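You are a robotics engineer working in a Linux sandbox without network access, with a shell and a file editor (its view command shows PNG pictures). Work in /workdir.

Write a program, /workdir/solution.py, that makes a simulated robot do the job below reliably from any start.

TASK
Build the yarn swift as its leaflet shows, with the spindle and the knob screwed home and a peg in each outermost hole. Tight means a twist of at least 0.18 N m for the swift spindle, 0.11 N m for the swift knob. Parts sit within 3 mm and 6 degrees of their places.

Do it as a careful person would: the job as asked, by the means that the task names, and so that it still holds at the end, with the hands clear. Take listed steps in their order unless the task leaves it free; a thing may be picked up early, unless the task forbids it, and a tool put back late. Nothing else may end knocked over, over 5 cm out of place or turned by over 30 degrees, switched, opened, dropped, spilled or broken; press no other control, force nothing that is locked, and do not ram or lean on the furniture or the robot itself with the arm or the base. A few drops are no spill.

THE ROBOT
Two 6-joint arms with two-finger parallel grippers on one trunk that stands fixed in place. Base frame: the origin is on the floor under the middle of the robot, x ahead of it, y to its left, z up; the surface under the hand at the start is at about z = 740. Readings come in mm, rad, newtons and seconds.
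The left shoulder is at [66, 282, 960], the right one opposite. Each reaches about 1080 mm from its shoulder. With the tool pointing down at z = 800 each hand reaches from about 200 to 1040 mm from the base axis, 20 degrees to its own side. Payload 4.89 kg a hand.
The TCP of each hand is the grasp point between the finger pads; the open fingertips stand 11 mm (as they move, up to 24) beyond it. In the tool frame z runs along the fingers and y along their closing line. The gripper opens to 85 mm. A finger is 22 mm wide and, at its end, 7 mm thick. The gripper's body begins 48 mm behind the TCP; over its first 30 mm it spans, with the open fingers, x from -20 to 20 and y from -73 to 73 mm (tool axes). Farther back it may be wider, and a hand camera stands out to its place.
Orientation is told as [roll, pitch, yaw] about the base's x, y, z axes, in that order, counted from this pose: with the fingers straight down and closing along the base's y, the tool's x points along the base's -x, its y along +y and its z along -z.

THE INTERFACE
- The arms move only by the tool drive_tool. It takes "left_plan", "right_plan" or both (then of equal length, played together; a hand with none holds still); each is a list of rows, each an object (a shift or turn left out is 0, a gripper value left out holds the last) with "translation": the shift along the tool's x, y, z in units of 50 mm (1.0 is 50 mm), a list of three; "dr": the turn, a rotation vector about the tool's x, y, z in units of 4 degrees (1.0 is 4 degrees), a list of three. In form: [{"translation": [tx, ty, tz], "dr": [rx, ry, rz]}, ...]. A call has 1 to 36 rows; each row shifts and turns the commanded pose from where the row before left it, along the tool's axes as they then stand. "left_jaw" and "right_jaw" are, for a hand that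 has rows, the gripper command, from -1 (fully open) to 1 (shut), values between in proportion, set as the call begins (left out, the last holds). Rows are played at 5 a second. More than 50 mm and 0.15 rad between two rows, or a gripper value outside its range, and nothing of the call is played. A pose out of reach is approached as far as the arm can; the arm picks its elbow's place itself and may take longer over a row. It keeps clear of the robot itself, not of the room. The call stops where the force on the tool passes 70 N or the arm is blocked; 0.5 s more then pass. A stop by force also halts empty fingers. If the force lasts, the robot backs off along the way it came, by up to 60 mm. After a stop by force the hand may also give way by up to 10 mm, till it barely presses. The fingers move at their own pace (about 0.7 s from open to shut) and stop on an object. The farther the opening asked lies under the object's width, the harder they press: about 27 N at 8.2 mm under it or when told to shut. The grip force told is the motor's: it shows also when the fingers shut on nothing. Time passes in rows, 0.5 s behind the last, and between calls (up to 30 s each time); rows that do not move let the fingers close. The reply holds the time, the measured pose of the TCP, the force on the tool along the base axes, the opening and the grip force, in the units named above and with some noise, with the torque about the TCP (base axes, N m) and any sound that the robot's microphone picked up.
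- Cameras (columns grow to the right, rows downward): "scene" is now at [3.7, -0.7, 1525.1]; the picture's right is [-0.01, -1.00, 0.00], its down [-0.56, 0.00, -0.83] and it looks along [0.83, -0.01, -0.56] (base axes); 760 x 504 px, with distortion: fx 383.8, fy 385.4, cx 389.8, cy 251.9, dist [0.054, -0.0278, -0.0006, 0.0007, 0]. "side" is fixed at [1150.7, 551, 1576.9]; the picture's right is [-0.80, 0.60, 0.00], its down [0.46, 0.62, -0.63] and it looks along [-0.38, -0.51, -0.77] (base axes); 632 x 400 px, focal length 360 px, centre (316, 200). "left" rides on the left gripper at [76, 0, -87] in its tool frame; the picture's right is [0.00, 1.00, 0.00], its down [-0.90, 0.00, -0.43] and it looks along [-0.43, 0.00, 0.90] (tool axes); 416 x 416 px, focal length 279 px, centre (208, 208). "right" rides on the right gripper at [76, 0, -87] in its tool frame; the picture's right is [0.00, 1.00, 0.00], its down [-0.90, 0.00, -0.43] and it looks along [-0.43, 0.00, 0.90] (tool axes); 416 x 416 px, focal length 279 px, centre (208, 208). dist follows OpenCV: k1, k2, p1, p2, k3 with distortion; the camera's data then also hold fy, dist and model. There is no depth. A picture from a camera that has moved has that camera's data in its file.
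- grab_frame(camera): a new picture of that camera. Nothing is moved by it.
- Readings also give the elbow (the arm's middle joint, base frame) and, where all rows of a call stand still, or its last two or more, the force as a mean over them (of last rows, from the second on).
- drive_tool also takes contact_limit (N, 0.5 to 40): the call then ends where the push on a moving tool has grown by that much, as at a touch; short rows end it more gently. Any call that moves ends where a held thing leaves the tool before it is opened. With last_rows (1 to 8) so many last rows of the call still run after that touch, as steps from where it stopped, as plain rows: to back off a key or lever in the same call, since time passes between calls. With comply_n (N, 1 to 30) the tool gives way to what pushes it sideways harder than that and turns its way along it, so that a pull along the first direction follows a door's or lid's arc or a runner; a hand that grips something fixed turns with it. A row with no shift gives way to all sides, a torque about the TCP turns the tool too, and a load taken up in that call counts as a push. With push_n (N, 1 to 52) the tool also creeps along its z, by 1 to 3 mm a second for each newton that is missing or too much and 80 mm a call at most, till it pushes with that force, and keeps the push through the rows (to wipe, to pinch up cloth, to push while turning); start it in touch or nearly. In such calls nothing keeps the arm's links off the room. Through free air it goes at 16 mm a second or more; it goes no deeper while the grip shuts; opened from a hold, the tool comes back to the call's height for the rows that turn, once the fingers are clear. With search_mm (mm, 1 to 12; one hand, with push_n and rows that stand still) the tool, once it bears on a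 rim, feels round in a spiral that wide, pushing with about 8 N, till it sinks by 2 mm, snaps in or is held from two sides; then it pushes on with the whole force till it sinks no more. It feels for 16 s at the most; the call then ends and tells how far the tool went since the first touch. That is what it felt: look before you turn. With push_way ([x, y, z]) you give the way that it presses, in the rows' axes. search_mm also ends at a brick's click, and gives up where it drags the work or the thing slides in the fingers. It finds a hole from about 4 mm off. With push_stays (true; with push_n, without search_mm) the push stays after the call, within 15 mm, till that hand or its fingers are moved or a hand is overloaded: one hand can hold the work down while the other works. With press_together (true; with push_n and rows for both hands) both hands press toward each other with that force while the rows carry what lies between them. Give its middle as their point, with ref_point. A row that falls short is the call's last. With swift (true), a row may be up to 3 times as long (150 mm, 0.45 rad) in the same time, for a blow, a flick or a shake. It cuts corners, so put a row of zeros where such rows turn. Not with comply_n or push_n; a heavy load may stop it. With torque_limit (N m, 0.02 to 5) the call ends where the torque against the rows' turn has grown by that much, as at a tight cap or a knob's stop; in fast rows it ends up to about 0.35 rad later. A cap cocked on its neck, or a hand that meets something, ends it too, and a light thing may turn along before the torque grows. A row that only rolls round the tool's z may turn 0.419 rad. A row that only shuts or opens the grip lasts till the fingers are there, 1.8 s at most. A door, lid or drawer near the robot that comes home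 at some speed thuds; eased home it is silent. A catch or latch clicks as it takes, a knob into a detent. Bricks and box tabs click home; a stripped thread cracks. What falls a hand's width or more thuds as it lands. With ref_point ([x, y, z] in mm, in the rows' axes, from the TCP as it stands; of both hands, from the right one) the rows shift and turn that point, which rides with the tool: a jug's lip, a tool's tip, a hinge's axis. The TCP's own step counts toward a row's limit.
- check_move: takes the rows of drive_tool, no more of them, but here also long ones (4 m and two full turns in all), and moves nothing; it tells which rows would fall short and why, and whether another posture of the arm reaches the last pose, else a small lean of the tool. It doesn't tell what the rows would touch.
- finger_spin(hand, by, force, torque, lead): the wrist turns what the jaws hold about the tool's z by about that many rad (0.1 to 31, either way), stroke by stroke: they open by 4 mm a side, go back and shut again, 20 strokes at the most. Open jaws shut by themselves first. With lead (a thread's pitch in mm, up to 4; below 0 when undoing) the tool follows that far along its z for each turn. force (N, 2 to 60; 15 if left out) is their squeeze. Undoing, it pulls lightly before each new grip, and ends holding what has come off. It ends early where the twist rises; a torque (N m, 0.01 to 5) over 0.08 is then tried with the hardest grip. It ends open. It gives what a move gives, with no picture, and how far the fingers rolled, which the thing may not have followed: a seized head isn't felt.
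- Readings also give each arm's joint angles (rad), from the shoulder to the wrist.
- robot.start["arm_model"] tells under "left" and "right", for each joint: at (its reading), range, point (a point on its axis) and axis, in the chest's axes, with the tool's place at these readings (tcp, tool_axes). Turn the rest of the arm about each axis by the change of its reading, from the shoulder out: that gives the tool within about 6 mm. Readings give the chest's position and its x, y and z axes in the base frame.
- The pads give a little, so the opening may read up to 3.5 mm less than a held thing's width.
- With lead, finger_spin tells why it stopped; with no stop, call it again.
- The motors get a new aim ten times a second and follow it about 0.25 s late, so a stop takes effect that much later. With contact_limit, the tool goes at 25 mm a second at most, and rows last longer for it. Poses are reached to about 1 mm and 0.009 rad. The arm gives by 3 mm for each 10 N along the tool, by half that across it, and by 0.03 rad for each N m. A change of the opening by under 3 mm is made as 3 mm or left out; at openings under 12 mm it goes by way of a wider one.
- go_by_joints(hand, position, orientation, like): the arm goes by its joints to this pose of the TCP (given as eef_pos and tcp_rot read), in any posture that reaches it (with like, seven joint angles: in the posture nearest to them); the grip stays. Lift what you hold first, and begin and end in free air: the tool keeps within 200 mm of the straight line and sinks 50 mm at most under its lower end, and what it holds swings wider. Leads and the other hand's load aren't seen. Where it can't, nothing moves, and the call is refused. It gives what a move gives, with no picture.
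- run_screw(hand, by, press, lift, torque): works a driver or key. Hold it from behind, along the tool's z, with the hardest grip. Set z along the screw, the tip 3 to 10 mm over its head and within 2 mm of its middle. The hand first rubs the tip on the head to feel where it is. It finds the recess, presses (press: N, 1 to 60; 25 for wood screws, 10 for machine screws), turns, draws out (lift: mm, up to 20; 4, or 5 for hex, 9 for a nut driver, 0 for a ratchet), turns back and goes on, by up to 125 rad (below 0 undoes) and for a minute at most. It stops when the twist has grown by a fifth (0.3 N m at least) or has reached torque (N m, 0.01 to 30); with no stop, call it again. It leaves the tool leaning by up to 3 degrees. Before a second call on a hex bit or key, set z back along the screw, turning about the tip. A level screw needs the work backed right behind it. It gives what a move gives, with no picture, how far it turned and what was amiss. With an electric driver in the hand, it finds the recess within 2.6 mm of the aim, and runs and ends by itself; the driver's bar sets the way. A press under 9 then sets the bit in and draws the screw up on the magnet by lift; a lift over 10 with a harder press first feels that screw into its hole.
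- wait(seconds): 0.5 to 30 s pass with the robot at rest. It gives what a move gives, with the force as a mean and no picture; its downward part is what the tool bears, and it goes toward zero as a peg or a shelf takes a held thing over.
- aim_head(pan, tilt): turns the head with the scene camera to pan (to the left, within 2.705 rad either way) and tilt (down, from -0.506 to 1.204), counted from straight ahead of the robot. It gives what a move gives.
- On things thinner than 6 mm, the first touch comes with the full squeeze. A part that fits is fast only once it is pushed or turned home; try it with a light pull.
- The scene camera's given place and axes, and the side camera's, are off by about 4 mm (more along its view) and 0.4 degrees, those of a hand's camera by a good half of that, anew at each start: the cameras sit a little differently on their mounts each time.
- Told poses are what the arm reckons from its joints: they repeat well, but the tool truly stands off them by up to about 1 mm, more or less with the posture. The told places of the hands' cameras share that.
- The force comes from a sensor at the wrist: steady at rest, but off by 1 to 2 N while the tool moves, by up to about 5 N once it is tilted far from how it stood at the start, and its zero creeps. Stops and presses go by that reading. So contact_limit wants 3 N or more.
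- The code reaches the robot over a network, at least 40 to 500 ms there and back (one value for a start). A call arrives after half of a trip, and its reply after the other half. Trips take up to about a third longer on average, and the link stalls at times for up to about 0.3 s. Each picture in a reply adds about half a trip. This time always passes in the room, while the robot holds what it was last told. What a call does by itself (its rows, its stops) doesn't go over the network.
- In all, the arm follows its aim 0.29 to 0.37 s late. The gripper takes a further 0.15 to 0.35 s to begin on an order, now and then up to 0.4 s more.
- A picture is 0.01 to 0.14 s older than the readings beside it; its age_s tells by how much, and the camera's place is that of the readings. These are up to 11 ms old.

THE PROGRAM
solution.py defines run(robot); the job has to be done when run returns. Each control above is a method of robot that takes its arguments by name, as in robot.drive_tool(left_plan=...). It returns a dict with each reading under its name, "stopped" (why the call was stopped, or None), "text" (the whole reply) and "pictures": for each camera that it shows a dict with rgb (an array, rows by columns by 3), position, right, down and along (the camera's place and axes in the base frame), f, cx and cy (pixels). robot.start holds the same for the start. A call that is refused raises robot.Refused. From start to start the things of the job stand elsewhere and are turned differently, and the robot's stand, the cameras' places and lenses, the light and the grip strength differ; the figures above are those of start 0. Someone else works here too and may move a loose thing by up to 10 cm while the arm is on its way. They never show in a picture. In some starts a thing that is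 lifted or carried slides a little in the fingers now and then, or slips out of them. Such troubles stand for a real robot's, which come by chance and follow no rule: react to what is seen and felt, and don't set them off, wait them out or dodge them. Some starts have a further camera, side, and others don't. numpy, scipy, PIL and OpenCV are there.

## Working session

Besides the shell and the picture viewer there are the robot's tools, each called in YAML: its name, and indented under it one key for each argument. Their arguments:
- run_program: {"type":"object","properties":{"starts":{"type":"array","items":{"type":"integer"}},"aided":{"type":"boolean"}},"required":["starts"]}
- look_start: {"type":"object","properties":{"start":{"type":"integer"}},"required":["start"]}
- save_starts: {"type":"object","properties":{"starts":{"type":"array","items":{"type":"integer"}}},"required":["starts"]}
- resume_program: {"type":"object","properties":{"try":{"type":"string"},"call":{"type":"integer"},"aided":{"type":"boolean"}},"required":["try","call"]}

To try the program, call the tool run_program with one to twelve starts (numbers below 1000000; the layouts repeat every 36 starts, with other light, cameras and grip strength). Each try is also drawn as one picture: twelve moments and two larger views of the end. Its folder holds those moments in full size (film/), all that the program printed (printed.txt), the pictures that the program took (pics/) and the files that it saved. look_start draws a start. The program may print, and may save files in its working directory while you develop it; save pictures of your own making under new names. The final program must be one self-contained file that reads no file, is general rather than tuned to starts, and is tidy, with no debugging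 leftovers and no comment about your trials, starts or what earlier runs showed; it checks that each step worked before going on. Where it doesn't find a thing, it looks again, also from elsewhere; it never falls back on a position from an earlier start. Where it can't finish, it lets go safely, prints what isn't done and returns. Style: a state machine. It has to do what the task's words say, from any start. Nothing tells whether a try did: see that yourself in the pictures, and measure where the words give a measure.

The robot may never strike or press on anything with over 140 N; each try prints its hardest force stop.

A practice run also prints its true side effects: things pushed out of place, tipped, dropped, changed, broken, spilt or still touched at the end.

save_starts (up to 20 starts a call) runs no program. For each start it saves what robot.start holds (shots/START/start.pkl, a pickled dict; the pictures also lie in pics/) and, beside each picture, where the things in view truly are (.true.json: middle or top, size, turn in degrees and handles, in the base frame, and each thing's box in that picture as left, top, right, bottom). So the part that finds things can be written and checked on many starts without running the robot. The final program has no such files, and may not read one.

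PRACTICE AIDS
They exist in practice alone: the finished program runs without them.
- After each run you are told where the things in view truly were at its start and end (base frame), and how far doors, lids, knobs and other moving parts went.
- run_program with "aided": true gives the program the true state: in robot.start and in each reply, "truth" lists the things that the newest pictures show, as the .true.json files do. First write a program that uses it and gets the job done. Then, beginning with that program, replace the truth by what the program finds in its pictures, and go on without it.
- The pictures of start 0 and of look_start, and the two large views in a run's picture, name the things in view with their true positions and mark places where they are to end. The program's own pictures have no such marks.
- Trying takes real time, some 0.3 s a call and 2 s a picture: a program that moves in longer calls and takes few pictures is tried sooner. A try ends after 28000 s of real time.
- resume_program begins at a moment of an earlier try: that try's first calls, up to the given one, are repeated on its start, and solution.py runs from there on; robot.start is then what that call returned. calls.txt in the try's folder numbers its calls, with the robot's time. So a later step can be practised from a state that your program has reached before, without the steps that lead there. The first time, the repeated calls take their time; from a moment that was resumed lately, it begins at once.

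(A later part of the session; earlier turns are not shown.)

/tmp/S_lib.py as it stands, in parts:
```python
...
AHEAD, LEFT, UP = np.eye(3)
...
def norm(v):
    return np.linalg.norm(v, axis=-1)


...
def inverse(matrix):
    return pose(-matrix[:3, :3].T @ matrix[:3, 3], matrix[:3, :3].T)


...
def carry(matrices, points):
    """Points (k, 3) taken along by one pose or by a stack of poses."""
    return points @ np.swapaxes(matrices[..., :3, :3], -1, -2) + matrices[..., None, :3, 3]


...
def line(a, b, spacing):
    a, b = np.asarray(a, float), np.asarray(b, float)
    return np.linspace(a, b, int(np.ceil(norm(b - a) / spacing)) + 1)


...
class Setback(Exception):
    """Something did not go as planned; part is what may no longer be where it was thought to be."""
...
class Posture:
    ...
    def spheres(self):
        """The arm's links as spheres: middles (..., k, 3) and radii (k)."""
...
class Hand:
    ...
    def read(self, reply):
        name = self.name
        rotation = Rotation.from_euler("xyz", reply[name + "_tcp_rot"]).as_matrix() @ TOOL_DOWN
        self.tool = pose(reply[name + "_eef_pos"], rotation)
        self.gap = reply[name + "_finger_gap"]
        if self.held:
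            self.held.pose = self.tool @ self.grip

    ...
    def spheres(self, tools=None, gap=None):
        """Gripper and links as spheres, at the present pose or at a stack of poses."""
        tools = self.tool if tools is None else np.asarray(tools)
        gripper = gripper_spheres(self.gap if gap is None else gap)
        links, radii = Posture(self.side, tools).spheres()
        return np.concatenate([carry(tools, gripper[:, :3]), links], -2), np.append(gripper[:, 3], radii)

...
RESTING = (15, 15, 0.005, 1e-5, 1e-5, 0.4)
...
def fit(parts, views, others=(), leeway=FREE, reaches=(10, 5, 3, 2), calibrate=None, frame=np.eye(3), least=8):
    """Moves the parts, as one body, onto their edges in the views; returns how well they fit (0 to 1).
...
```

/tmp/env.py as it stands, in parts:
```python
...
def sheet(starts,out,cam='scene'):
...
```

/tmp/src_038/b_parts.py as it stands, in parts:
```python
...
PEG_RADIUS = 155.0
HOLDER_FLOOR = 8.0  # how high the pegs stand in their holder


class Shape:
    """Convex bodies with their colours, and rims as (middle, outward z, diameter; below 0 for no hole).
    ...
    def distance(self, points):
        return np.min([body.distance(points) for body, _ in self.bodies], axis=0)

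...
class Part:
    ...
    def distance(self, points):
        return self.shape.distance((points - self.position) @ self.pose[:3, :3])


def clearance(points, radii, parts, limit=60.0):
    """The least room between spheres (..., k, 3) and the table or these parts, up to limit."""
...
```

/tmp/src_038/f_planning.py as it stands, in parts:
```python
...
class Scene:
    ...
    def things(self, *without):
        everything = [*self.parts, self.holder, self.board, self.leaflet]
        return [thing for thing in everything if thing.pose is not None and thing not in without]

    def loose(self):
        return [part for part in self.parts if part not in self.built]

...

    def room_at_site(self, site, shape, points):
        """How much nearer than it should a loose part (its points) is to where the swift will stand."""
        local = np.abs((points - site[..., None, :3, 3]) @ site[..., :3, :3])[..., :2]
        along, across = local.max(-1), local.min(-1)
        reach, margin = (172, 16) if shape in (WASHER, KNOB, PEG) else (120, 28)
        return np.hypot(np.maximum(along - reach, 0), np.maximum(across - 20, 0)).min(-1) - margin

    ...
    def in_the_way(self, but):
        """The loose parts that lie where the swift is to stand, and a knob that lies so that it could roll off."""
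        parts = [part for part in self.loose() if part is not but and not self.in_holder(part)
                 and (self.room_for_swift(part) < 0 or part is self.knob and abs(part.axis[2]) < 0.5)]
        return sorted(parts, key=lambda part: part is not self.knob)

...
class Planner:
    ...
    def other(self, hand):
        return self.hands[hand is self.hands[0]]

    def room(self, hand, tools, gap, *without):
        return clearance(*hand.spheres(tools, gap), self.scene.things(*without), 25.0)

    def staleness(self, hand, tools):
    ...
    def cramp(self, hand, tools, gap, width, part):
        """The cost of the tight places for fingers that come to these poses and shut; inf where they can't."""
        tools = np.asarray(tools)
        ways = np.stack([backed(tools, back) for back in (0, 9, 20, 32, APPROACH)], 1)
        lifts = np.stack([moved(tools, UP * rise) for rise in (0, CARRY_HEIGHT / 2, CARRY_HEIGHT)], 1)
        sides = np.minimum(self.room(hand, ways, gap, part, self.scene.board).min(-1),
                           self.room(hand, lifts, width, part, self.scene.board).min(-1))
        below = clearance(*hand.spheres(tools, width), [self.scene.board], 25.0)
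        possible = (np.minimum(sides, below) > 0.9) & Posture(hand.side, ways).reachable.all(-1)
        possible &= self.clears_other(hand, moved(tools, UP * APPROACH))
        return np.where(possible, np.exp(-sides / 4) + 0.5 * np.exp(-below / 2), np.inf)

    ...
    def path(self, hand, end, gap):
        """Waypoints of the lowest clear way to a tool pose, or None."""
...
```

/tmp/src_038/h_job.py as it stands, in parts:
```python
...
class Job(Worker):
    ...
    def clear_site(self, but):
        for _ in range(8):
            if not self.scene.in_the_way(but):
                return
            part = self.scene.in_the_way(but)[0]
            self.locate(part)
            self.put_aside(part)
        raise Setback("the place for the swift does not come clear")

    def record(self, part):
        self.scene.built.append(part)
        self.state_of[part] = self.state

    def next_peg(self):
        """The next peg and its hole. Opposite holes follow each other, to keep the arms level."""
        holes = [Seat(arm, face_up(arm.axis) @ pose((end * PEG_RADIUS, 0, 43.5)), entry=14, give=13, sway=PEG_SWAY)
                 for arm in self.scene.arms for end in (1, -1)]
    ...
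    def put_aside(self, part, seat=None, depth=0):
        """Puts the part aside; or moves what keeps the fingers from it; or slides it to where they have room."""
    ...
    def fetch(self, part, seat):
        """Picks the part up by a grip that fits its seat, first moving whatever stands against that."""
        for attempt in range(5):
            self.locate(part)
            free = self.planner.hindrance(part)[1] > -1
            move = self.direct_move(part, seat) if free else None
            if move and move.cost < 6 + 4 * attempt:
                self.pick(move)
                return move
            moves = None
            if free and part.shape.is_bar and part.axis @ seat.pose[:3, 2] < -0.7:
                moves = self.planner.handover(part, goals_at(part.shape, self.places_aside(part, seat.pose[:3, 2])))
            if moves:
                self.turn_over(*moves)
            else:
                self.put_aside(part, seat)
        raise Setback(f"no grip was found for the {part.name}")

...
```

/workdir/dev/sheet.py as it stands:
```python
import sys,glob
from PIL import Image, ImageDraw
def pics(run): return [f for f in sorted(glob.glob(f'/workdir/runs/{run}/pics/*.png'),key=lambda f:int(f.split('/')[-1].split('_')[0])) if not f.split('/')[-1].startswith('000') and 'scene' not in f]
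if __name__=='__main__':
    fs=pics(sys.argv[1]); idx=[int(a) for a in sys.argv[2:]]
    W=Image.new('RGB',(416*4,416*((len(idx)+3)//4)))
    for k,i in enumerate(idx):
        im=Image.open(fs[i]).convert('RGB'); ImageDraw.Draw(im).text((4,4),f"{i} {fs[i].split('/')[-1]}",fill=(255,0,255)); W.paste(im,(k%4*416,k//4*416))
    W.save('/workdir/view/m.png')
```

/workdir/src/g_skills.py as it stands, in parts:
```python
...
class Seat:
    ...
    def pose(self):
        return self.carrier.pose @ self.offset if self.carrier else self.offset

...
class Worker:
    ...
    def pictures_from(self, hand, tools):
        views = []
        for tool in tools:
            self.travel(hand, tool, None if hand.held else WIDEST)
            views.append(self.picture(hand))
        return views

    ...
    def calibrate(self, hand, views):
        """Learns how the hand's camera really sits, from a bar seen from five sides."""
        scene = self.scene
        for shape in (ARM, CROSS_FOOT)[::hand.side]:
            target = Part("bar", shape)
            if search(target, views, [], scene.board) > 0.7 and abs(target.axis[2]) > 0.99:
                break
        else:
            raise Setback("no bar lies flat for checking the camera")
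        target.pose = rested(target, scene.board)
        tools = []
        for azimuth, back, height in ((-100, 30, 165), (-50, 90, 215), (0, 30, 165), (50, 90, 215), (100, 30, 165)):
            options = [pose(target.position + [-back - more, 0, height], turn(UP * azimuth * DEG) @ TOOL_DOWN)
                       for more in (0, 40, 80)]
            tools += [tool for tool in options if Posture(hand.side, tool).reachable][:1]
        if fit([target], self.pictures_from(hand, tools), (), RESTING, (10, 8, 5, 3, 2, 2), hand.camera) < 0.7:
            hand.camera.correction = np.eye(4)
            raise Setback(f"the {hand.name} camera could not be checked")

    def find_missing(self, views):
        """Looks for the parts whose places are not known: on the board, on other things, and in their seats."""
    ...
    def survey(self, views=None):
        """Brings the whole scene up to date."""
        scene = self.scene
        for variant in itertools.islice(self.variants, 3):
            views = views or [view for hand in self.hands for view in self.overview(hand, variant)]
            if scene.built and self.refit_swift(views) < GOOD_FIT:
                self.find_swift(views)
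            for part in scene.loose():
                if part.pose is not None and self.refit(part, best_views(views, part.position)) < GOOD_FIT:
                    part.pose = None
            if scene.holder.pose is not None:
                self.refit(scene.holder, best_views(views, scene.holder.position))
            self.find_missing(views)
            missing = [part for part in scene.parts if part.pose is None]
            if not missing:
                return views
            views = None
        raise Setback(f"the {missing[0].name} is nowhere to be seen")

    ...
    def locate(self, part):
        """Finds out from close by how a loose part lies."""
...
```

```bash
cd /workdir; cp -r src /tmp/src_043; ls dev; cat dev/cover.py | head -80; cat /tmp/t395.py; cat /tmp/tcal.py; cat dev/t_hold.py | head -50
```

```text
base.py
build.py
collect.py
cover.py
data.py
e1.py
e10.py
e2.py
e3.py
e4.py
e5.py
e6.py
e7.py
e8.py
e9.py
ed.py
f.sh
meas.py
meas2.py
mont.py
plain.py
resume.py
s.sh
sheet.py
show.py
stat.py
t.sh
t_along.py
t_cal.py
t_cal2.py
t_cal3.py
t_find.py
t_grip.py
t_hand.py
t_hold.py
t_knob.py
t_light.py
t_peg.py
t_peg2.py
t_peggrip.py
t_peggrip2.py
t_plan.py
t_plan2.py
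t_plan3.py
t_s2.py
t_s29.py
t_s2b.py
t_sat.py
t_seat.py
t_slides.py
t_stress.py
t_surv.py
t_way.py
tab.py
tr.py
trace.py
x_lap.py
x_shove.py
# planner coverage: parts dropped at random places, ideal execution.  cover.py SEED0 N [kinds]
import sys,glob,pickle,time,traceback; from t_plan3 import *
LOG=[]
def follow(self,tools,gap=None,**o):
    self.tool=self.aim=np.array(tools[-1])
    if gap is not None: self.gap=gap if gap>0 else getattr(self,'expect',0.)
    if self.held: self.held.pose=self.tool@self.grip
    return False
S.Hand.follow=follow; S.Hand.spin=lambda s,*a:setattr(s,'held',None)
S.fit=lambda *a,**k:0.9; S.recognise=lambda *a,**k:0.9
S.Worker.picture=lambda s,h:None; S.Worker.refit_swift=lambda s,v:0.9; S.Worker.refit_grip=lambda s,h,v:None
S.Worker.height_in_seat=lambda s,*a:0.; S.Worker.survey=lambda s,v=None:[]; S.Job.check_built=lambda s,v:None
def wrapf(cls,n,pre=None,post=None):
    old=getattr(cls,n)
    def new(s,*a,**k):
        if pre: pre(s,*a,**k)
        r=old(s,*a,**k)
        if post: post(s,r,*a,**k)
        return r
    setattr(cls,n,new)
def _loc(s,p):
    if not s.scene.in_holder(p): p.pose=rested(p,s.scene.board) if abs(abs(p.pose[2,1])-.743)<.01 and p.shape.is_bar and False else p.pose
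    if p.shape.is_bar and .6<abs(p.axis[2])<.7:
        p.pose=rested(Part('',p.shape,turned(p.pose,swing(p.axis,UP*np.sign(p.axis[2])))),s.scene.board)
wrapf(S.Worker,'locate',_loc)
wrapf(S.Worker,'grasp',lambda s,m:(setattr(m.hand,'expect',m.grip.width),LOG.append(f'{m.hand.name[0].upper()}{m.part.name[:2]}{m.cost:.0f}')),lambda s,r,m:setattr(m.hand,'expect',0.))
wrapf(S.Worker,'shove',None,lambda s,r,p:LOG.append('shove' if r else 'noshove'))
wrapf(S.Planner,'turning',lambda s,*a:LOG.append('~'))
wrapf(S.Worker,'turn_over',lambda s,*a:LOG.append('flip'))
SN=[(f.split('/')[-2],sn) for f in sorted(glob.glob('/workdir/runs/022_*/trace.pkl')) for sn in pickle.load(open(f,'rb'))['snaps'] if sn['site'] is not None]
STATES='FOOT CROSS_FOOT SPINDLE LOWER_WASHER LOWER_ARM LOWER_ARM UPPER_ARM UPPER_ARM UPPER_WASHER KNOB PEGS PEGS PEGS'.split()
def scenario(seed,states=STATES):
    g=np.random.default_rng(seed); st=states[g.integers(len(states))]
    c=[x for x in SN if x[1]['state']==st]; name,sn=c[g.integers(len(c))]
    j=worker(S,None,sn); sc=j.scene
    for h in j.hands: h.tool=h.aim=h.rest; h.gap=85.
    for p in sc.loose():
        if p.pose is None: return None
    if st=='FOOT': part,goal=sc.foot,sc.site[:3,3]
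    elif st=='PEGS': part,seat=j.next_peg(); goal=seat.pose[:3,3]
    else:
        goal=sc.foot.position
        part={'CR':lambda:sc.cross_foot,'SP':lambda:sc.spindle,'KN':lambda:sc.knob}.get(st[:2],lambda:j.nearest(sc.washers) if 'WASHER' in st else max(j.loose_of(sc.arms),key=lambda a:a.axis[2]))()
    p0=part.pose; kind='slip' if g.random()<.75 or part.shape is PEG else 'moved'
    for _ in range(200):
        if kind=='moved': at=moved(p0,heading(g.uniform(0,7))*g.uniform(45,100)); R=rested(part,sc.board)[:3,:3]; xy=at[:3,3]
        else:
            xy=p0[:3,3]+(goal-p0[:3,3])*g.uniform(0,1)+g.normal(0,35,3); R=turn(UP*g.uniform(0,7))
            if part.shape.is_bar: R=R@turn(AHEAD*np.pi*g.choice([0,.5,1],p=[.75,.1,.15]))@(FLIP[:3,:3] if p0[2,2]<0 else np.eye(3))
            elif part.shape in(PEG,SPINDLE): R=R@turn(LEFT*np.pi/2)
            elif part.shape is KNOB: R=R@turn(LEFT*np.pi*g.choice([0,.5,1]))
        at=laid(part.shape,xy,R,ground(sc.board,xy)); pts=carry(at,part.shape.surface)
        loc=carry(inverse(sc.board.pose),pts)
        if clearance(pts+UP*.6,0.,sc.things(part))<0.4 or loc[:,0].min()<-215: continue
        if kind=='moved' and clearance(pts+UP*12,0.,sc.things(part,sc.board))<10: continue
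        if min(Part('',part.shape,at).distance(carry(o.pose,o.shape.surface)).min() for o in sc.things(part,sc.board))<0.4: continue
        part.pose=at; return j,part,f'{seed} {name[9:]} {st} {kind} {part.name} {part.position.round()} t{angle_between(part.axis,UP)/DEG:.0f} y{bearing(at[:3,0 if part.shape.is_bar else 2])/DEG:.0f}'
def play(seed,states=STATES):
    x=scenario(seed,states)
    if not x: return
    j,part,txt=x; LOG.clear(); t=time.time(); ok=False
    for k in range(3):
        try: getattr(j,'do_'+j.state.name.lower())(); ok=True; break
        except Setback as e:
            LOG.append(f'[{e}]')
            try: j.make_safe()
            except Setback as e: LOG.append(f'[[{e}]]')
        except Exception: LOG.append(traceback.format_exc()[-400:]); break
    print('ok  ' if ok else 'FAIL',txt,'|',' '.join(LOG),'%.0fs'%(time.time()-t),flush=True); return j,part
if __name__=='__main__':
    for seed in range(int(sys.argv[1]),int(sys.argv[1])+int(sys.argv[2])): play(seed,sys.argv[3:] or STATES)
import sys; sys.path.insert(0,'/workdir/dev'); import data,plain,tr,numpy as np,cv2
S=data.lib(); np.set_printoptions(precision=1,suppress=True,linewidth=170)
P=plain.Plain(S,'043_start395',(832,54,-90))
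def mk(P,i):
    class R: pass
    r=R(); r.start={}
    for h,t in(('left',S.pose((480,400,1020),S.TOOL_DOWN)),('right',P.view(i).hand.tool)):
        r.start[h+'_eef_pos']=t[:3,3]; r.start[h+'_finger_gap']=85.; r.start[h+'_tcp_rot']=S.Rotation.from_matrix(t[:3,:3]@S.TOOL_DOWN).as_euler('xyz')
    return S.Job(r)
j=mk(P,116); sc=j.scene; sc.board.pose=sc.leaflet.pose=P.board.pose
at=lambda xyz,yaw,roll=0:P.part(None,xyz,yaw,roll).pose
sc.foot.pose=at([844,44,758],180); sc.cross_foot.pose=at([844,44,758],90,180); sc.spindle.pose=at([844,44,796.5],0); sc.knob.pose=at([844,44,841],0)
sc.washers[0].pose=at([844,44,801],0); sc.washers[1].pose=at([844,44,825],0); sc.arms[0].pose=at([844,44,813],-92); sc.arms[1].pose=at([844,44,813],-2,180)
for p,x in zip(sc.pegs,([849,198,856],[839,-111,856],[881,-281,806.5],[931,-282,806.5])): p.pose=at(x,0)
sc.holder.pose=at([831,-281,760],0); sc.built=[p for p in sc.parts if p not in sc.pegs[2:]]
peg,hole=j.next_peg(); print(peg.position,hole.pose[:3,3]); m=j.direct_move(peg,hole); h=m.hand
end=S.backed(peg.pose@S.inverse(m.grip.at),S.APPROACH); print(h.name,m.cost,m.grip.lean/S.DEG,m.opening,'end',end[:3,3],end[:3,2].round(2),'cam',(end@S.CAMERA_MOUNT)[:3,3])
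route=j.planner.path(h,end,m.opening); print([w[:3,3] for w in route])
tools=[];last=h.aim
for w in route: tools+=S.sweep(h.side,last,w,45,0.14)+[w]; last=w
po=S.Posture(h.side,np.array(tools)); pts,rad=po.spheres()
for i,t in enumerate(tools):
    rooms={p.name+str(k):(p.distance(pts[i])-rad) for k,p in enumerate(sc.things())}; n=min(rooms,key=lambda n:rooms[n].min())
    print(i+1,t[:3,3],t[:3,2].round(2),'roll %.0f stretch %.0f side %.2f'%(po.roll[i]/S.DEG,po.stretch[i],t[:3,2]@po.across[i]),'links',n,rooms[n].argmin(),'%.0f'%rooms[n].min(),'all %.0f'%j.planner.room(h,t,m.opening))
print('actual later pre-grasp',P.view(127).hand.tool[:3,3],P.view(127).hand.tool[:3,2].round(2))
import sys,glob; sys.path.insert(0,'/workdir/dev'); import data,plain,tr,numpy as np,cv2
S=data.lib(); np.set_printoptions(precision=1,suppress=True,linewidth=170)
for run in sys.argv[1:]:
    run=run.split('/')[-1]
    if '455' in run: continue
    P=plain.Plain(S,run); out=run[-3:]
    sides=[f.split('_')[-1][0] for f in P.fs[:22]]; n=sides.index('r'); 
    for c,o,e,shapes in(('left',0,n,(S.ARM,S.CROSS_FOOT)),('right',n,n+9,(S.CROSS_FOOT,S.ARM))):
        cam=P.cams[c]; V=[P.view(i) for i in range(o,o+4)]
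        for sh in shapes:
            t=S.Part('bar',sh)
            if S.search(t,V,[],P.board)>0.7 and abs(t.axis[2])>0.99: break
        t0=S.rested(t,P.board); C=[P.view(i) for i in range(o+4,e)]; r=[]
        for dz in(0,-12,-8,-4,4,8,12):
            cam.correction=S.pose((0,0,dz)); t.pose=t0
            s=S.fit([t],C,(),S.RESTING,(10,8,5,3,2,2),cam); r.append((s,cam.correction[:3,3].copy()))
        b=max(r,key=lambda x:x[0]); bright=V[0].camera.brightness
        out+=f" | {c[0]} br{bright:.0f} used {r[0][0]:.2f} {r[0][1]} best {b[0]:.2f} {b[1]}"+(' <<<' if np.abs(b[1]-r[0][1]).max()>2 else '')
    print(out,flush=True)
import sys,glob; sys.path.insert(0,'/workdir/dev')
import data, tr, numpy as np, pickle
np.set_printoptions(precision=0,suppress=True,linewidth=170)
S=data.lib()
runs={}
for f in sorted(glob.glob('/workdir/runs/0[23][24678]_start*/trace.pkl')):
    if f.split('/')[-2][:3] in ('024','026','027','028','032'): runs[f.split('/')[-2]]=f
print(len(runs), sorted({int(k.split('start')[1])%36 for k in runs}))
for name,f in runs.items():
    d=pickle.load(open(f,'rb')); out=[]
    for st,part,depth in (('TIGHTEN_SPINDLE','spindle',24),('TIGHTEN_KNOB','knob',6)):
        sn=[s for s in d['snaps'] if s['state']==st]
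        if not sn: continue
        j=tr.worker(S,None,sn[0]); sc=j.scene; p=getattr(sc,part); opts=[]
        for hand in j.hands:
            tool=S.with_roll(hand.side,np.append(sc.foot.position[:2],p.position[2]-depth+S.fingertip(p.shape.band[2])),-S.UP,0.0)
            o=j.planner.other(hand); c,press=j.planner.hold(o,tool)
            opts.append((c+float(S.Posture(hand.side,S.backed(tool,S.APPROACH)).strain()),o,press))
        c,o,press=min(opts,key=S.first)
        if not np.isfinite(c): out.append('NONE'); continue
        m,r=S.Posture(o.side,press).spheres()
        dist=np.min([t.distance(m) for t in sc.things()]+[m[:,2]-740],0)
        n=len(m)
        out.append(f"{o.name[0]} c{c:.1f}/{max(x[0] for x in opts):.1f} lean{S.angle_between(press[:3,2],-S.UP)/S.DEG:.0f} shaft{dist[6:13].min():.0f} end{dist[13]:.0f} w1 {dist[15:18].min():.0f} w2 {dist[18:].min():.0f}")
    print(name.ljust(14),' | '.join(x.ljust(62) for x in out))
```

```bash
cd /workdir; for s in 390 391 442 455; do echo == $s; cat runs/043_start$s/printed.txt | cut -c1-200; done; cat dev/t_plan.py | head -70; cat dev/data.py
```

```text
== 390
Setback while trying to lay the cross foot into it: the cross foot slipped out of the fingers
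Setback while trying to lay the cross foot into it: the knob is nowhere to be seen
Setback while trying to lay the cross foot into it: the knob is nowhere to be seen
Setback while trying to lay the cross foot into it: the knob is nowhere to be seen
Setback while trying to lay the cross foot into it: the knob is nowhere to be seen
Setback while trying to lay the cross foot into it: the knob is nowhere to be seen
Setback while trying to lay the cross foot into it: the knob is nowhere to be seen
Setback while trying to lay the cross foot into it: the knob is nowhere to be seen
Not done: lay the cross foot into it; stand the spindle in the feet; screw the spindle home; put on the lower washer; put on the lower arm; put on the upper arm; put on the upper washer; start the kno
== 391
Setback while trying to stand the spindle in the feet: the fingers met something on their way to the spindle
Setback while trying to stand the spindle in the feet: the fingers met something on their way to the spindle
Setback while trying to stand the spindle in the feet: the fingers met something on their way to the spindle
Setback while trying to stand the spindle in the feet: the fingers met something on their way to the spindle
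The yarn swift is built.
== 442
Setback while trying to lay down the swift foot: the swift foot is not where it was
Setback while trying to put on the lower arm: the arm is not where it was
Setback while trying to put on the lower arm: the arm is not where it was
Setback while trying to put on the lower arm: the arm is not where it was
Setback while trying to put on the lower arm: the arm is not where it was
Setback while trying to put on the lower arm: the swift is not where it was
Setback while trying to put on the lower arm: the arm is not where it was
Setback while trying to put on the lower arm: there is no clear way for the left hand
Setback while trying to put on the lower arm: the arm is not where it was
Not done: put on the lower arm; put on the upper arm; put on the upper washer; start the knob on the spindle; screw the knob home; stand a peg in each outermost hole; check the swift.
== 455
Setback while trying to find the parts: no bar lies flat for checking the camera
Setback while trying to find the parts: no bar lies flat for checking the camera
Setback while trying to find the parts: no bar lies flat for checking the camera
Setback while trying to find the parts: no bar lies flat for checking the camera
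Setback while trying to find the parts: no bar lies flat for checking the camera
Setback while trying to find the parts: no bar lies flat for checking the camera
Setback while trying to find the parts: no bar lies flat for checking the camera
Setback while trying to find the parts: no bar lies flat for checking the camera
Not done: find the parts; choose a place on the board; lay down the swift foot; lay the cross foot into it; stand the spindle in the feet; screw the spindle home; put on the lower washer; put on the l
import sys,time,json; sys.path.insert(0,'/workdir/dev')
from data import *
S=lib('f'); np.set_printoptions(precision=0,suppress=True,linewidth=160)
class R: pass
def scene_of(s):
    st=pickle.load(open(f'/workdir/shots/{s}/start.pkl','rb')); T={}
    for f in glob.glob(f'/workdir/shots/{s}/pics/*.true.json'):
        for t in json.load(open(f))['things']: T[(t['name'],tuple(t['centre']))]=t
    P=true_parts(S,T.values()); sc=S.Scene(); by=lambda n:[p for p in P if p.name==n]
    x=by('cross foot')[0]; yaw=S.wrap(S.bearing(x.pose[:3,0]),np.pi); R0=S.turn(S.UP*yaw)
    sc.board.pose=S.pose(x.position+R0@[0,255,-13.5],R0); sc.leaflet.pose=sc.board.pose; sc.holder.pose=S.pose(x.position+R0@[0,-80,2],R0)
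    for p,d in zip(sc.pegs,(-50,0,50,100)): p.pose=S.pose(sc.holder.position+R0@[d,0,46.5])
    for ps,n in(([sc.foot],'swift foot'),([sc.cross_foot],'cross foot'),(sc.arms,'swift arm'),(sc.washers,'nylon washer'),([sc.spindle],'swift spindle'),([sc.knob],'swift knob')):
        for p,q in zip(ps,sorted(by(n),key=lambda q:q.tilt)): p.pose=q.pose
    r=R(); r.start=st; hands=[S.Hand(r,'left',1),S.Hand(r,'right',-1)]
    for h in hands: h.tool=h.aim=S.pose((480,400*h.side,1020),S.TOOL_DOWN)
    return sc,hands
if __name__=='__main__':
  for s in ([int(a) for a in sys.argv[1:]] or range(36)):
    sc,hands=scene_of(s); pl=S.Planner(sc,hands); t=time.time()
    if any(p.pose is None for p in sc.parts): print(s,'missing'); continue
    sc.choose_site(); out=f'{s} site {sc.site[:2,3]} {S.bearing(sc.site[:3,0])/S.DEG:.0f} way {[p.name for p in sc.in_the_way()]}'
    for p in sc.in_the_way(): p.pose=sc.free_places(p,[(p.pose[:3,:3],0)])[0][0]
    F=sc.site; z=lambda h:S.moved(F,S.UP*h)
    steps=[(sc.foot,F,0,20),(sc.cross_foot,F@S.CROSSWISE,6.5,30),(sc.spindle,z(44.5),0,30),'hold',(sc.washers[0],z(43),0,70),(sc.arms[0],z(55),0,60),(sc.arms[1],z(55)@S.CROSSWISE,6.5,60),(sc.washers[1],z(67),0,50),(sc.knob,z(90),0,30),'hold']+[(p,F@S.pose(q),0,40) for p,q in zip(sc.pegs,S.ring(155,98.5,4))]
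    for st in steps:
        if st=='hold':
            tool=S.pose(F[:3,3]+S.UP*(38 if sc.knob not in sc.built else 100),S.TOOL_DOWN)
            c=[pl.hold(pl.other(h),tool)[0]+S.Posture(h.side,tool).strain() for h in hands]; out+=f' H{min(c):.1f}'; continue
        p,g,drop,rise=st; m=pl.move(p,[(q,0) for q in S.turns_of(p.shape,S.moved(g,S.UP*drop))],rise,p is sc.knob)
        out+=f' {p.name[:2]}:'+(f'{m.hand.name[0]}{m.grip.lean/S.DEG:.0f}/{m.cost:.1f}' if m else 'NONE'); p.pose=g if p is not sc.spindle else z(38.5); sc.built.append(p)
    print(out,'%.0fs'%(time.time()-t),flush=True)
import pickle,glob,sys,numpy as np
sys.path.insert(0,'/workdir')
def lib(upto='z'):
    import types
    m=types.ModuleType('S'); sys.modules['S']=m; src='\n\n\n'.join(open(f).read() for f in sorted(glob.glob('/workdir/src/*.py')) if f.split('/')[-1][0]<=upto)
    open('/tmp/S_lib.py','w').write(src); exec(compile(src,'/tmp/S_lib.py','exec'),m.__dict__); return m
RUNS={int(f.split('start')[1].split('/')[0]):f for f in sorted(glob.glob('/workdir/runs/01[78]_*/data.pkl'))}
def load(s): return pickle.load(open(RUNS[s],'rb'))
def true_parts(S,truth):
    out=[]
    sh={'swift foot':S.SWIFT_FOOT,'cross foot':S.CROSS_FOOT,'nylon washer':S.WASHER,'swift arm':S.ARM,'yarn peg':S.PEG,'swift spindle':S.SPINDLE,'swift knob':S.KNOB,'peg holder':S.HOLDER,'yarn swift project board':S.BOARD}
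    for t in truth:
        if t['name'] not in sh: continue
        s=sh[t['name']]; yaw=t['yaw']+(90 if s in(S.HOLDER,S.BOARD) and (s is S.BOARD or t['size'][0]<100) else 0)
        p=S.Part(t['name'],s,S.pose(t['centre'],S.turn(S.UP*yaw*S.DEG)@S.turn(S.AHEAD*t['tilt']*S.DEG))); p.tilt=t['tilt']; out.append(p)
    return out
class FH:
    def __init__(s,tool,gap): s.tool,s.gap,s.held=tool,gap,None
def views(S,d,board):
    cams={c:S.Camera() for c in('left','right','scene')}; V=[]
    for v in d['views']:
        w=S.View(v['pic'],cams[v['cam']],board,FH(v['tool'],v['gap']) if v['cam']!='scene' else None); w.tag=v['tag']; w.cam=v['cam']; V.append(w)
    return V,cams
def draw(S,view,parts,others=(),sc=2,reach=2):
    import cv2
    im=view.rgb.copy(); im[view.clear==0]*=0.6; im[view.clear==0,2]+=40
    im=cv2.resize(im.clip(0,255).astype(np.uint8),None,fx=sc,fy=sc,interpolation=cv2.INTER_CUBIC)
    for p in parts:
        m=S.Match(view,[p],[o for o in list(others)+list(parts) if o is not p and o.pose is not None],reach)
        if not m.size: continue
        px=view.project(m.points)[0]
        for a,pl,e in zip(px,m.plain,m.errors()):
            f=lambda q:tuple(int(round(((c+.5)*sc-.5)*8)) for c in q)
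            good=pl>0.3 and abs(e)<1.5
            cv2.circle(im,f(a),8,(0,255,255) if good else (255,0,255),-1,cv2.LINE_AA,3)
    return im
def sheet(ims,cols,out='m'):
    import cv2
    ims=list(ims)
    while len(ims)%cols: ims.append(ims[0]*0)
    cv2.imwrite(f'/workdir/view/{out}.png',np.vstack([np.hstack(ims[i:i+cols]) for i in range(0,len(ims),cols)])[...,::-1])
def setup(S,s):
    d=load(s); P=true_parts(S,d['truth']); board=[p for p in P if p.shape is S.BOARD][0]
    V,cams=views(S,d,board)
    for cam in('left','right'):
        bar=sorted([p for p in P if p.name==('swift arm' if cam=='left' else 'cross foot')],key=lambda p:-p.position[1])[0]
        S.fit([S.Part('b',bar.shape,bar.pose)],[v for v in V if v.cam==cam and v.tag=='cal'],(),S.RESTING,(8,5,3,2,2),cams[cam])
    return P,board,V
```

```bash
cd /workdir; python - <<'E'
import re
def sub(f,a,b):
    s=open(f).read(); assert s.count(a)==1,(f,a,s.count(a)); open(f,'w').write(s.replace(a,b))
sub('src/b_parts.py','''HOLDER_FLOOR = 8.0  # how high the pegs stand in their holder
''','''HOLDER_FLOOR = 8.0  # how high the pegs stand in their holder
# From the board's middle: the wall at the table's left end, and the corner of the room kept for the airer at its right.
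WALL, AIRER = 660.0, np.array([-140.0, -695.0])
''')
sub('src/f_planning.py','''    def room_at_site(self, site, shape, points):''','''    def cover(self, part, at):
        """The loose bar that lies over a part at this pose and may hide it, or None."""
        top = np.append(at[:2, 3], carry(at, part.shape.surface)[:, 2].max())
        bars = [other for other in self.loose() if other.shape.is_bar and other is not part and other.pose is not None]
        return next((other for other in bars if other.distance(line(top + 12 * UP, top + 40 * UP, 4)).min() < 10), None)

    def room_at_ends(self, points, radii):
        """The least room between spheres and what stands at the table's ends, once the board has been seen."""
        if self.leaflet.pose is None:
            return np.inf
        local = carry(inverse(self.board.pose), points)[..., :2]
        return (np.minimum(WALL - local[..., 1], norm(np.maximum((AIRER - local) * [1, -1], 0))) - radii).min(-1)

    def room_at_site(self, site, shape, points):''')
sub('src/f_planning.py','''        return clearance(*hand.spheres(tools, gap), self.scene.things(*without), 25.0)
''','''        spheres = hand.spheres(tools, gap)
        return np.minimum(clearance(*spheres, self.scene.things(*without), 25.0), self.scene.room_at_ends(*spheres))
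''')
sub('src/f_planning.py','''        below = clearance(*hand.spheres(tools, width), [self.scene.board], 25.0)
''','''        below = np.minimum(*(clearance(*hand.spheres(tools, opening), [self.scene.board], 25.0)
                             for opening in (gap, width)))
''')
sub('src/g_skills.py','''        if fit([target], self.pictures_from(hand, tools), (), RESTING, (10, 8, 5, 3, 2, 2), hand.camera) < 0.7:
            hand.camera.correction = np.eye(4)
            raise Setback(f"the {hand.name} camera could not be checked")
''','''        views, camera, trials = self.pictures_from(hand, tools), hand.camera, []
        for depth in (0, 4, -4, 8, -8, 12, -12):
            camera.correction = pose(UP * depth)
            score = fit([Part("bar", shape, target.pose)], views, (), RESTING, (10, 8, 5, 3, 2, 2), camera)
            trials.append((score - abs(depth) / 1000, camera.correction))
        score, camera.correction = max(trials, key=first)
        if score < 0.7:
            camera.correction = np.eye(4)
            raise Setback(f"the {hand.name} camera could not be checked")
''')
sub('src/g_skills.py','''        """Brings the whole scene up to date."""
        scene = self.scene
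''','''        """Brings the whole scene up to date. A part is taken to be still there where a bar now lies over it."""
        scene = self.scene
        last_seen = {part: part.pose for part in scene.loose() if part.pose is not None}
''')
sub('src/g_skills.py','''            self.find_missing(views)
            missing =''','''            self.find_missing(views)
            for part, at in last_seen.items():
                if part.pose is None and scene.cover(part, at):
                    part.pose = at
            missing =''')
sub('src/h_job.py','''            part = self.scene.in_the_way(but)[0]
            self.locate(part)
            self.put_aside(part)
        raise Setback("the place for the swift does not come clear")
''','''            part = self.scene.in_the_way(but)[0]
            self.uncover(part)
            self.locate(part)
            self.put_aside(part)
        raise Setback("the place for the swift does not come clear")

    def uncover(self, part):
        cover = self.scene.cover(part, part.pose)
        if cover:
            self.locate(cover)
            self.put_aside(cover, None, 1)
''')
sub('src/h_job.py','''        for attempt in range(5):
            self.locate(part)
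            free''','''        self.uncover(part)
        for attempt in range(5):
            self.locate(part)
            free''')
E
cat dev/t_plan3.py | head -30; cat dev/tr.py; python dev/sheet.py 043_start390 $(python - <<'E'
import sys; sys.path.insert(0,'/workdir/dev'); import sheet
n=len(sheet.pics('043_start390')); print(*range(n-8,n))
E
); python -c "
import sys; sys.path.insert(0,'/workdir/dev'); import sheet
print(len(sheet.pics('043_start390'))); print([f.split('/')[-1][:-4] for f in sheet.pics('043_start390')[:60]])"; sed -n '60,100p' runs/043_start390/calls.txt | tr '\n' ';'
```

```text
import sys,time; sys.path.insert(0,'/workdir/dev')
from data import *; from tr import *
S=lib(); np.set_printoptions(precision=1,suppress=True,linewidth=170)
globals().update({k:v for k,v in S.__dict__.items() if not k.startswith('__')})
def show(m): return m and f'{m.hand.name} lean{m.grip.lean/DEG:.0f} c{m.cost:.1f} w{m.grip.width:.0f} grip{m.grip.at[:3,3]} goal{m.goal[:3,3]} ax{m.goal[:3,2]}'
def load(name,state,k):
    r=Run(S,name); sn=[s for s in r.snaps if s['state']==state][k]; return worker(S,r,sn)
def test(name,state,k,getps):
    j=load(name,state,k); sc=j.scene
    part,seat=getps(j); part.pose=rested(part,sc.board)
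    for _ in range(3):
        t=time.time(); m=j.direct_move(part,seat); print(name,part.name,part.position,'direct',show(m),'%.0fs'%(time.time()-t))
        if m and m.cost<6: break
        m=j.move_aside(part,seat); print('   aside',show(m),'%.0fs'%(time.time()-t))
        if not m: break
        part.pose=m.goal
    return j,m
if __name__=='__main__':
    test('021_start10','SPINDLE',1,lambda j:(j.scene.spindle,j.on_axis(44.5,9)))
    test('021_start27','LOWER_WASHER',1,lambda j:(max(j.scene.washers,key=lambda w:w.position[0]),j.on_axis(43,44)))
    test('021_start2','UPPER_WASHER',1,lambda j:(j.nearest(j.scene.washers),j.on_axis(67,20)))
    test('021_start19','PEGS',1,lambda j:j.next_peg())
    test('021_start1','PEGS',-1,lambda j:(max(j.loose_of(j.scene.pegs),key=lambda w:w.position[0]),j.next_peg()[1]))
    j,m=test('021_start3','PEGS',2,lambda j:j.next_peg())
    for h in j.hands: h.tool=h.aim=h.rest; h.gap=85
    print(j.planner.path(m.hand,backed(m.part.pose@inverse(m.grip.at),APPROACH),m.opening))
import pickle,glob,json,sys,numpy as np,cv2
sys.path.insert(0,'/workdir/dev'); import data
class H:
    pass
class Run:
    def __init__(s,S,name):
        s.S=S; s.dir=glob.glob('/workdir/runs/'+name)[0]; d=pickle.load(open(s.dir+'/trace.pkl','rb')); s.v=d['views']; s.snaps=d['snaps']
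        s.files=[f for f in sorted(glob.glob(s.dir+'/pics/*.png'),key=lambda f:int(f.split('/')[-1].split('_')[0])) if not f.split('/')[-1].startswith('000') and 'scene' not in f]
        s.files=s.files[len(s.files)-len(s.v):]
        s.cams={c:S.Camera() for c in('left','right')}
    def scene(s,i):
        sc=s.S.Scene()
        for p,at in zip(sc.parts+[sc.holder,sc.board],s.v[i]['poses']): p.pose=at
        sc.leaflet.pose=sc.board.pose; sc.built=[sc.parts[k] for k in s.v[i]['built']]; return sc
    def view(s,i,sc=None):
        v=s.v[i]; sc=sc or s.scene(i); f=s.files[i]; pic=json.load(open(f[:-3]+'json')); pic['rgb']=cv2.imread(f)[...,::-1]
        if 'pic' in v: pic.update({k:x for k,x in v['pic'].items() if k!='rgb'})
        cam=s.cams[v['cam']]; cam.correction=v['corr']
        if 'green' in v: cam.green,cam.brightness=v['green']
        h=H(); h.tool,h.gap=v['tool'],v['gap']; h.held=sc.parts[v['held']] if v['held'] is not None else None
        return s.S.View(pic,cam,sc.board,h)
def wire(S,view,parts,sc=4,about=None,size=110,color=(0,255,255)):
    im=cv2.resize(view.rgb.clip(0,255).astype(np.uint8),None,fx=sc,fy=sc,interpolation=cv2.INTER_CUBIC)
    for p in parts:
        for e in S.outline(view,p):
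            for a in view.project(e.points)[0] if len(e.points) else []:
                cv2.circle(im,tuple(int(round(((c+.5)*sc-.5)*8)) for c in a),8,color,-1,cv2.LINE_AA,3)
    if about is not None:
        c=((view.project(np.array(about,float))[0]+.5)*sc).astype(int); h=size*sc//2
        im=np.pad(im,((h,h),(h,h),(0,0))); c=np.clip(c,0,416*sc); im=im[c[1]:c[1]+2*h,c[0]:c[0]+2*h]
    return im
def worker(S,run,snap):
    """a Job object in the state of a snapshot, without a robot"""
    class R: pass
    r=R(); r.start={}
    for h,(t,a,g) in zip(('left','right'),snap['tools']):
        r.start[h+'_eef_pos']=t[:3,3]; r.start[h+'_finger_gap']=g; r.start[h+'_tcp_rot']=S.Rotation.from_matrix(t[:3,:3]@S.TOOL_DOWN).as_euler('xyz')
    j=S.Job(r); sc=j.scene; al=sc.parts+[sc.holder,sc.board,sc.leaflet]
    for p,at in zip(al,snap['poses']): p.pose=at
    sc.built=[al[i] for i in snap['built']]; sc.site=snap['site']; j.state=S.State[snap['state']]
    for i,(c,o,e,d,st) in snap['seats'].items(): al[i].seat=S.Seat(None if c is None else al[c],o,e,d)
    return j
195
['007_left', '009_left', '012_left', '015_left', '018_left', '020_left', '023_left', '025_left', '028_left', '032_right', '034_right', '037_right', '039_right', '042_right', '044_right', '047_right', '049_right', '052_right', '056_left', '059_left', '061_left', '069_left', '077_left', '079_left', '083_right', '086_right', '088_right', '099_left', '101_left', '105_left', '107_left', '111_right', '113_right', '115_right', '117_right', '121_left', '123_left', '125_left', '128_left', '131_right', '133_right', '136_right', '138_right', '141_left', '144_left', '146_left', '148_left', '151_right', '153_right', '156_right', '158_right', '161_left', '164_left', '166_left', '168_left', '171_right', '174_right', '176_right',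 '178_right', '181_left']
60 136.9 s grab_frame;61 140.8 s drive_tool;62 141.1 s grab_frame;63 146.2 s drive_tool;64 149.2 s drive_tool;65 149.5 s grab_frame;66 154.8 s drive_tool;67 155.1 s grab_frame;68 160.6 s drive_tool;69 160.9 s grab_frame;70 162.8 s drive_tool;71 165.7 s drive_tool;72 168.0 s drive_tool;73 170.0 s drive_tool;74 172.4 s drive_tool;75 174.0 s drive_tool;76 177.3 s drive_tool;77 180.5 s drive_tool;78 180.8 s grab_frame;79 182.9 s drive_tool;80 183.2 s grab_frame;81 186.5 s drive_tool;82 188.0 s drive_tool;83 188.3 s grab_frame;84 191.2 s drive_tool;85 191.6 s grab_frame;86 195.4 s drive_tool;87 198.6 s drive_tool;88 199.0 s grab_frame;89 201.0 s drive_tool;90 201.3 s grab_frame;91 203.7 s drive_tool;92 204.0 s grab_frame;93 206.0 s drive_tool;94 206.3 s grab_frame;95 213.6 s drive_tool;96 217.6 s drive_tool;97 217.9 s grab_frame;98 220.0 s drive_tool;99 220.3 s grab_frame;100 222.7 s drive_tool;
```

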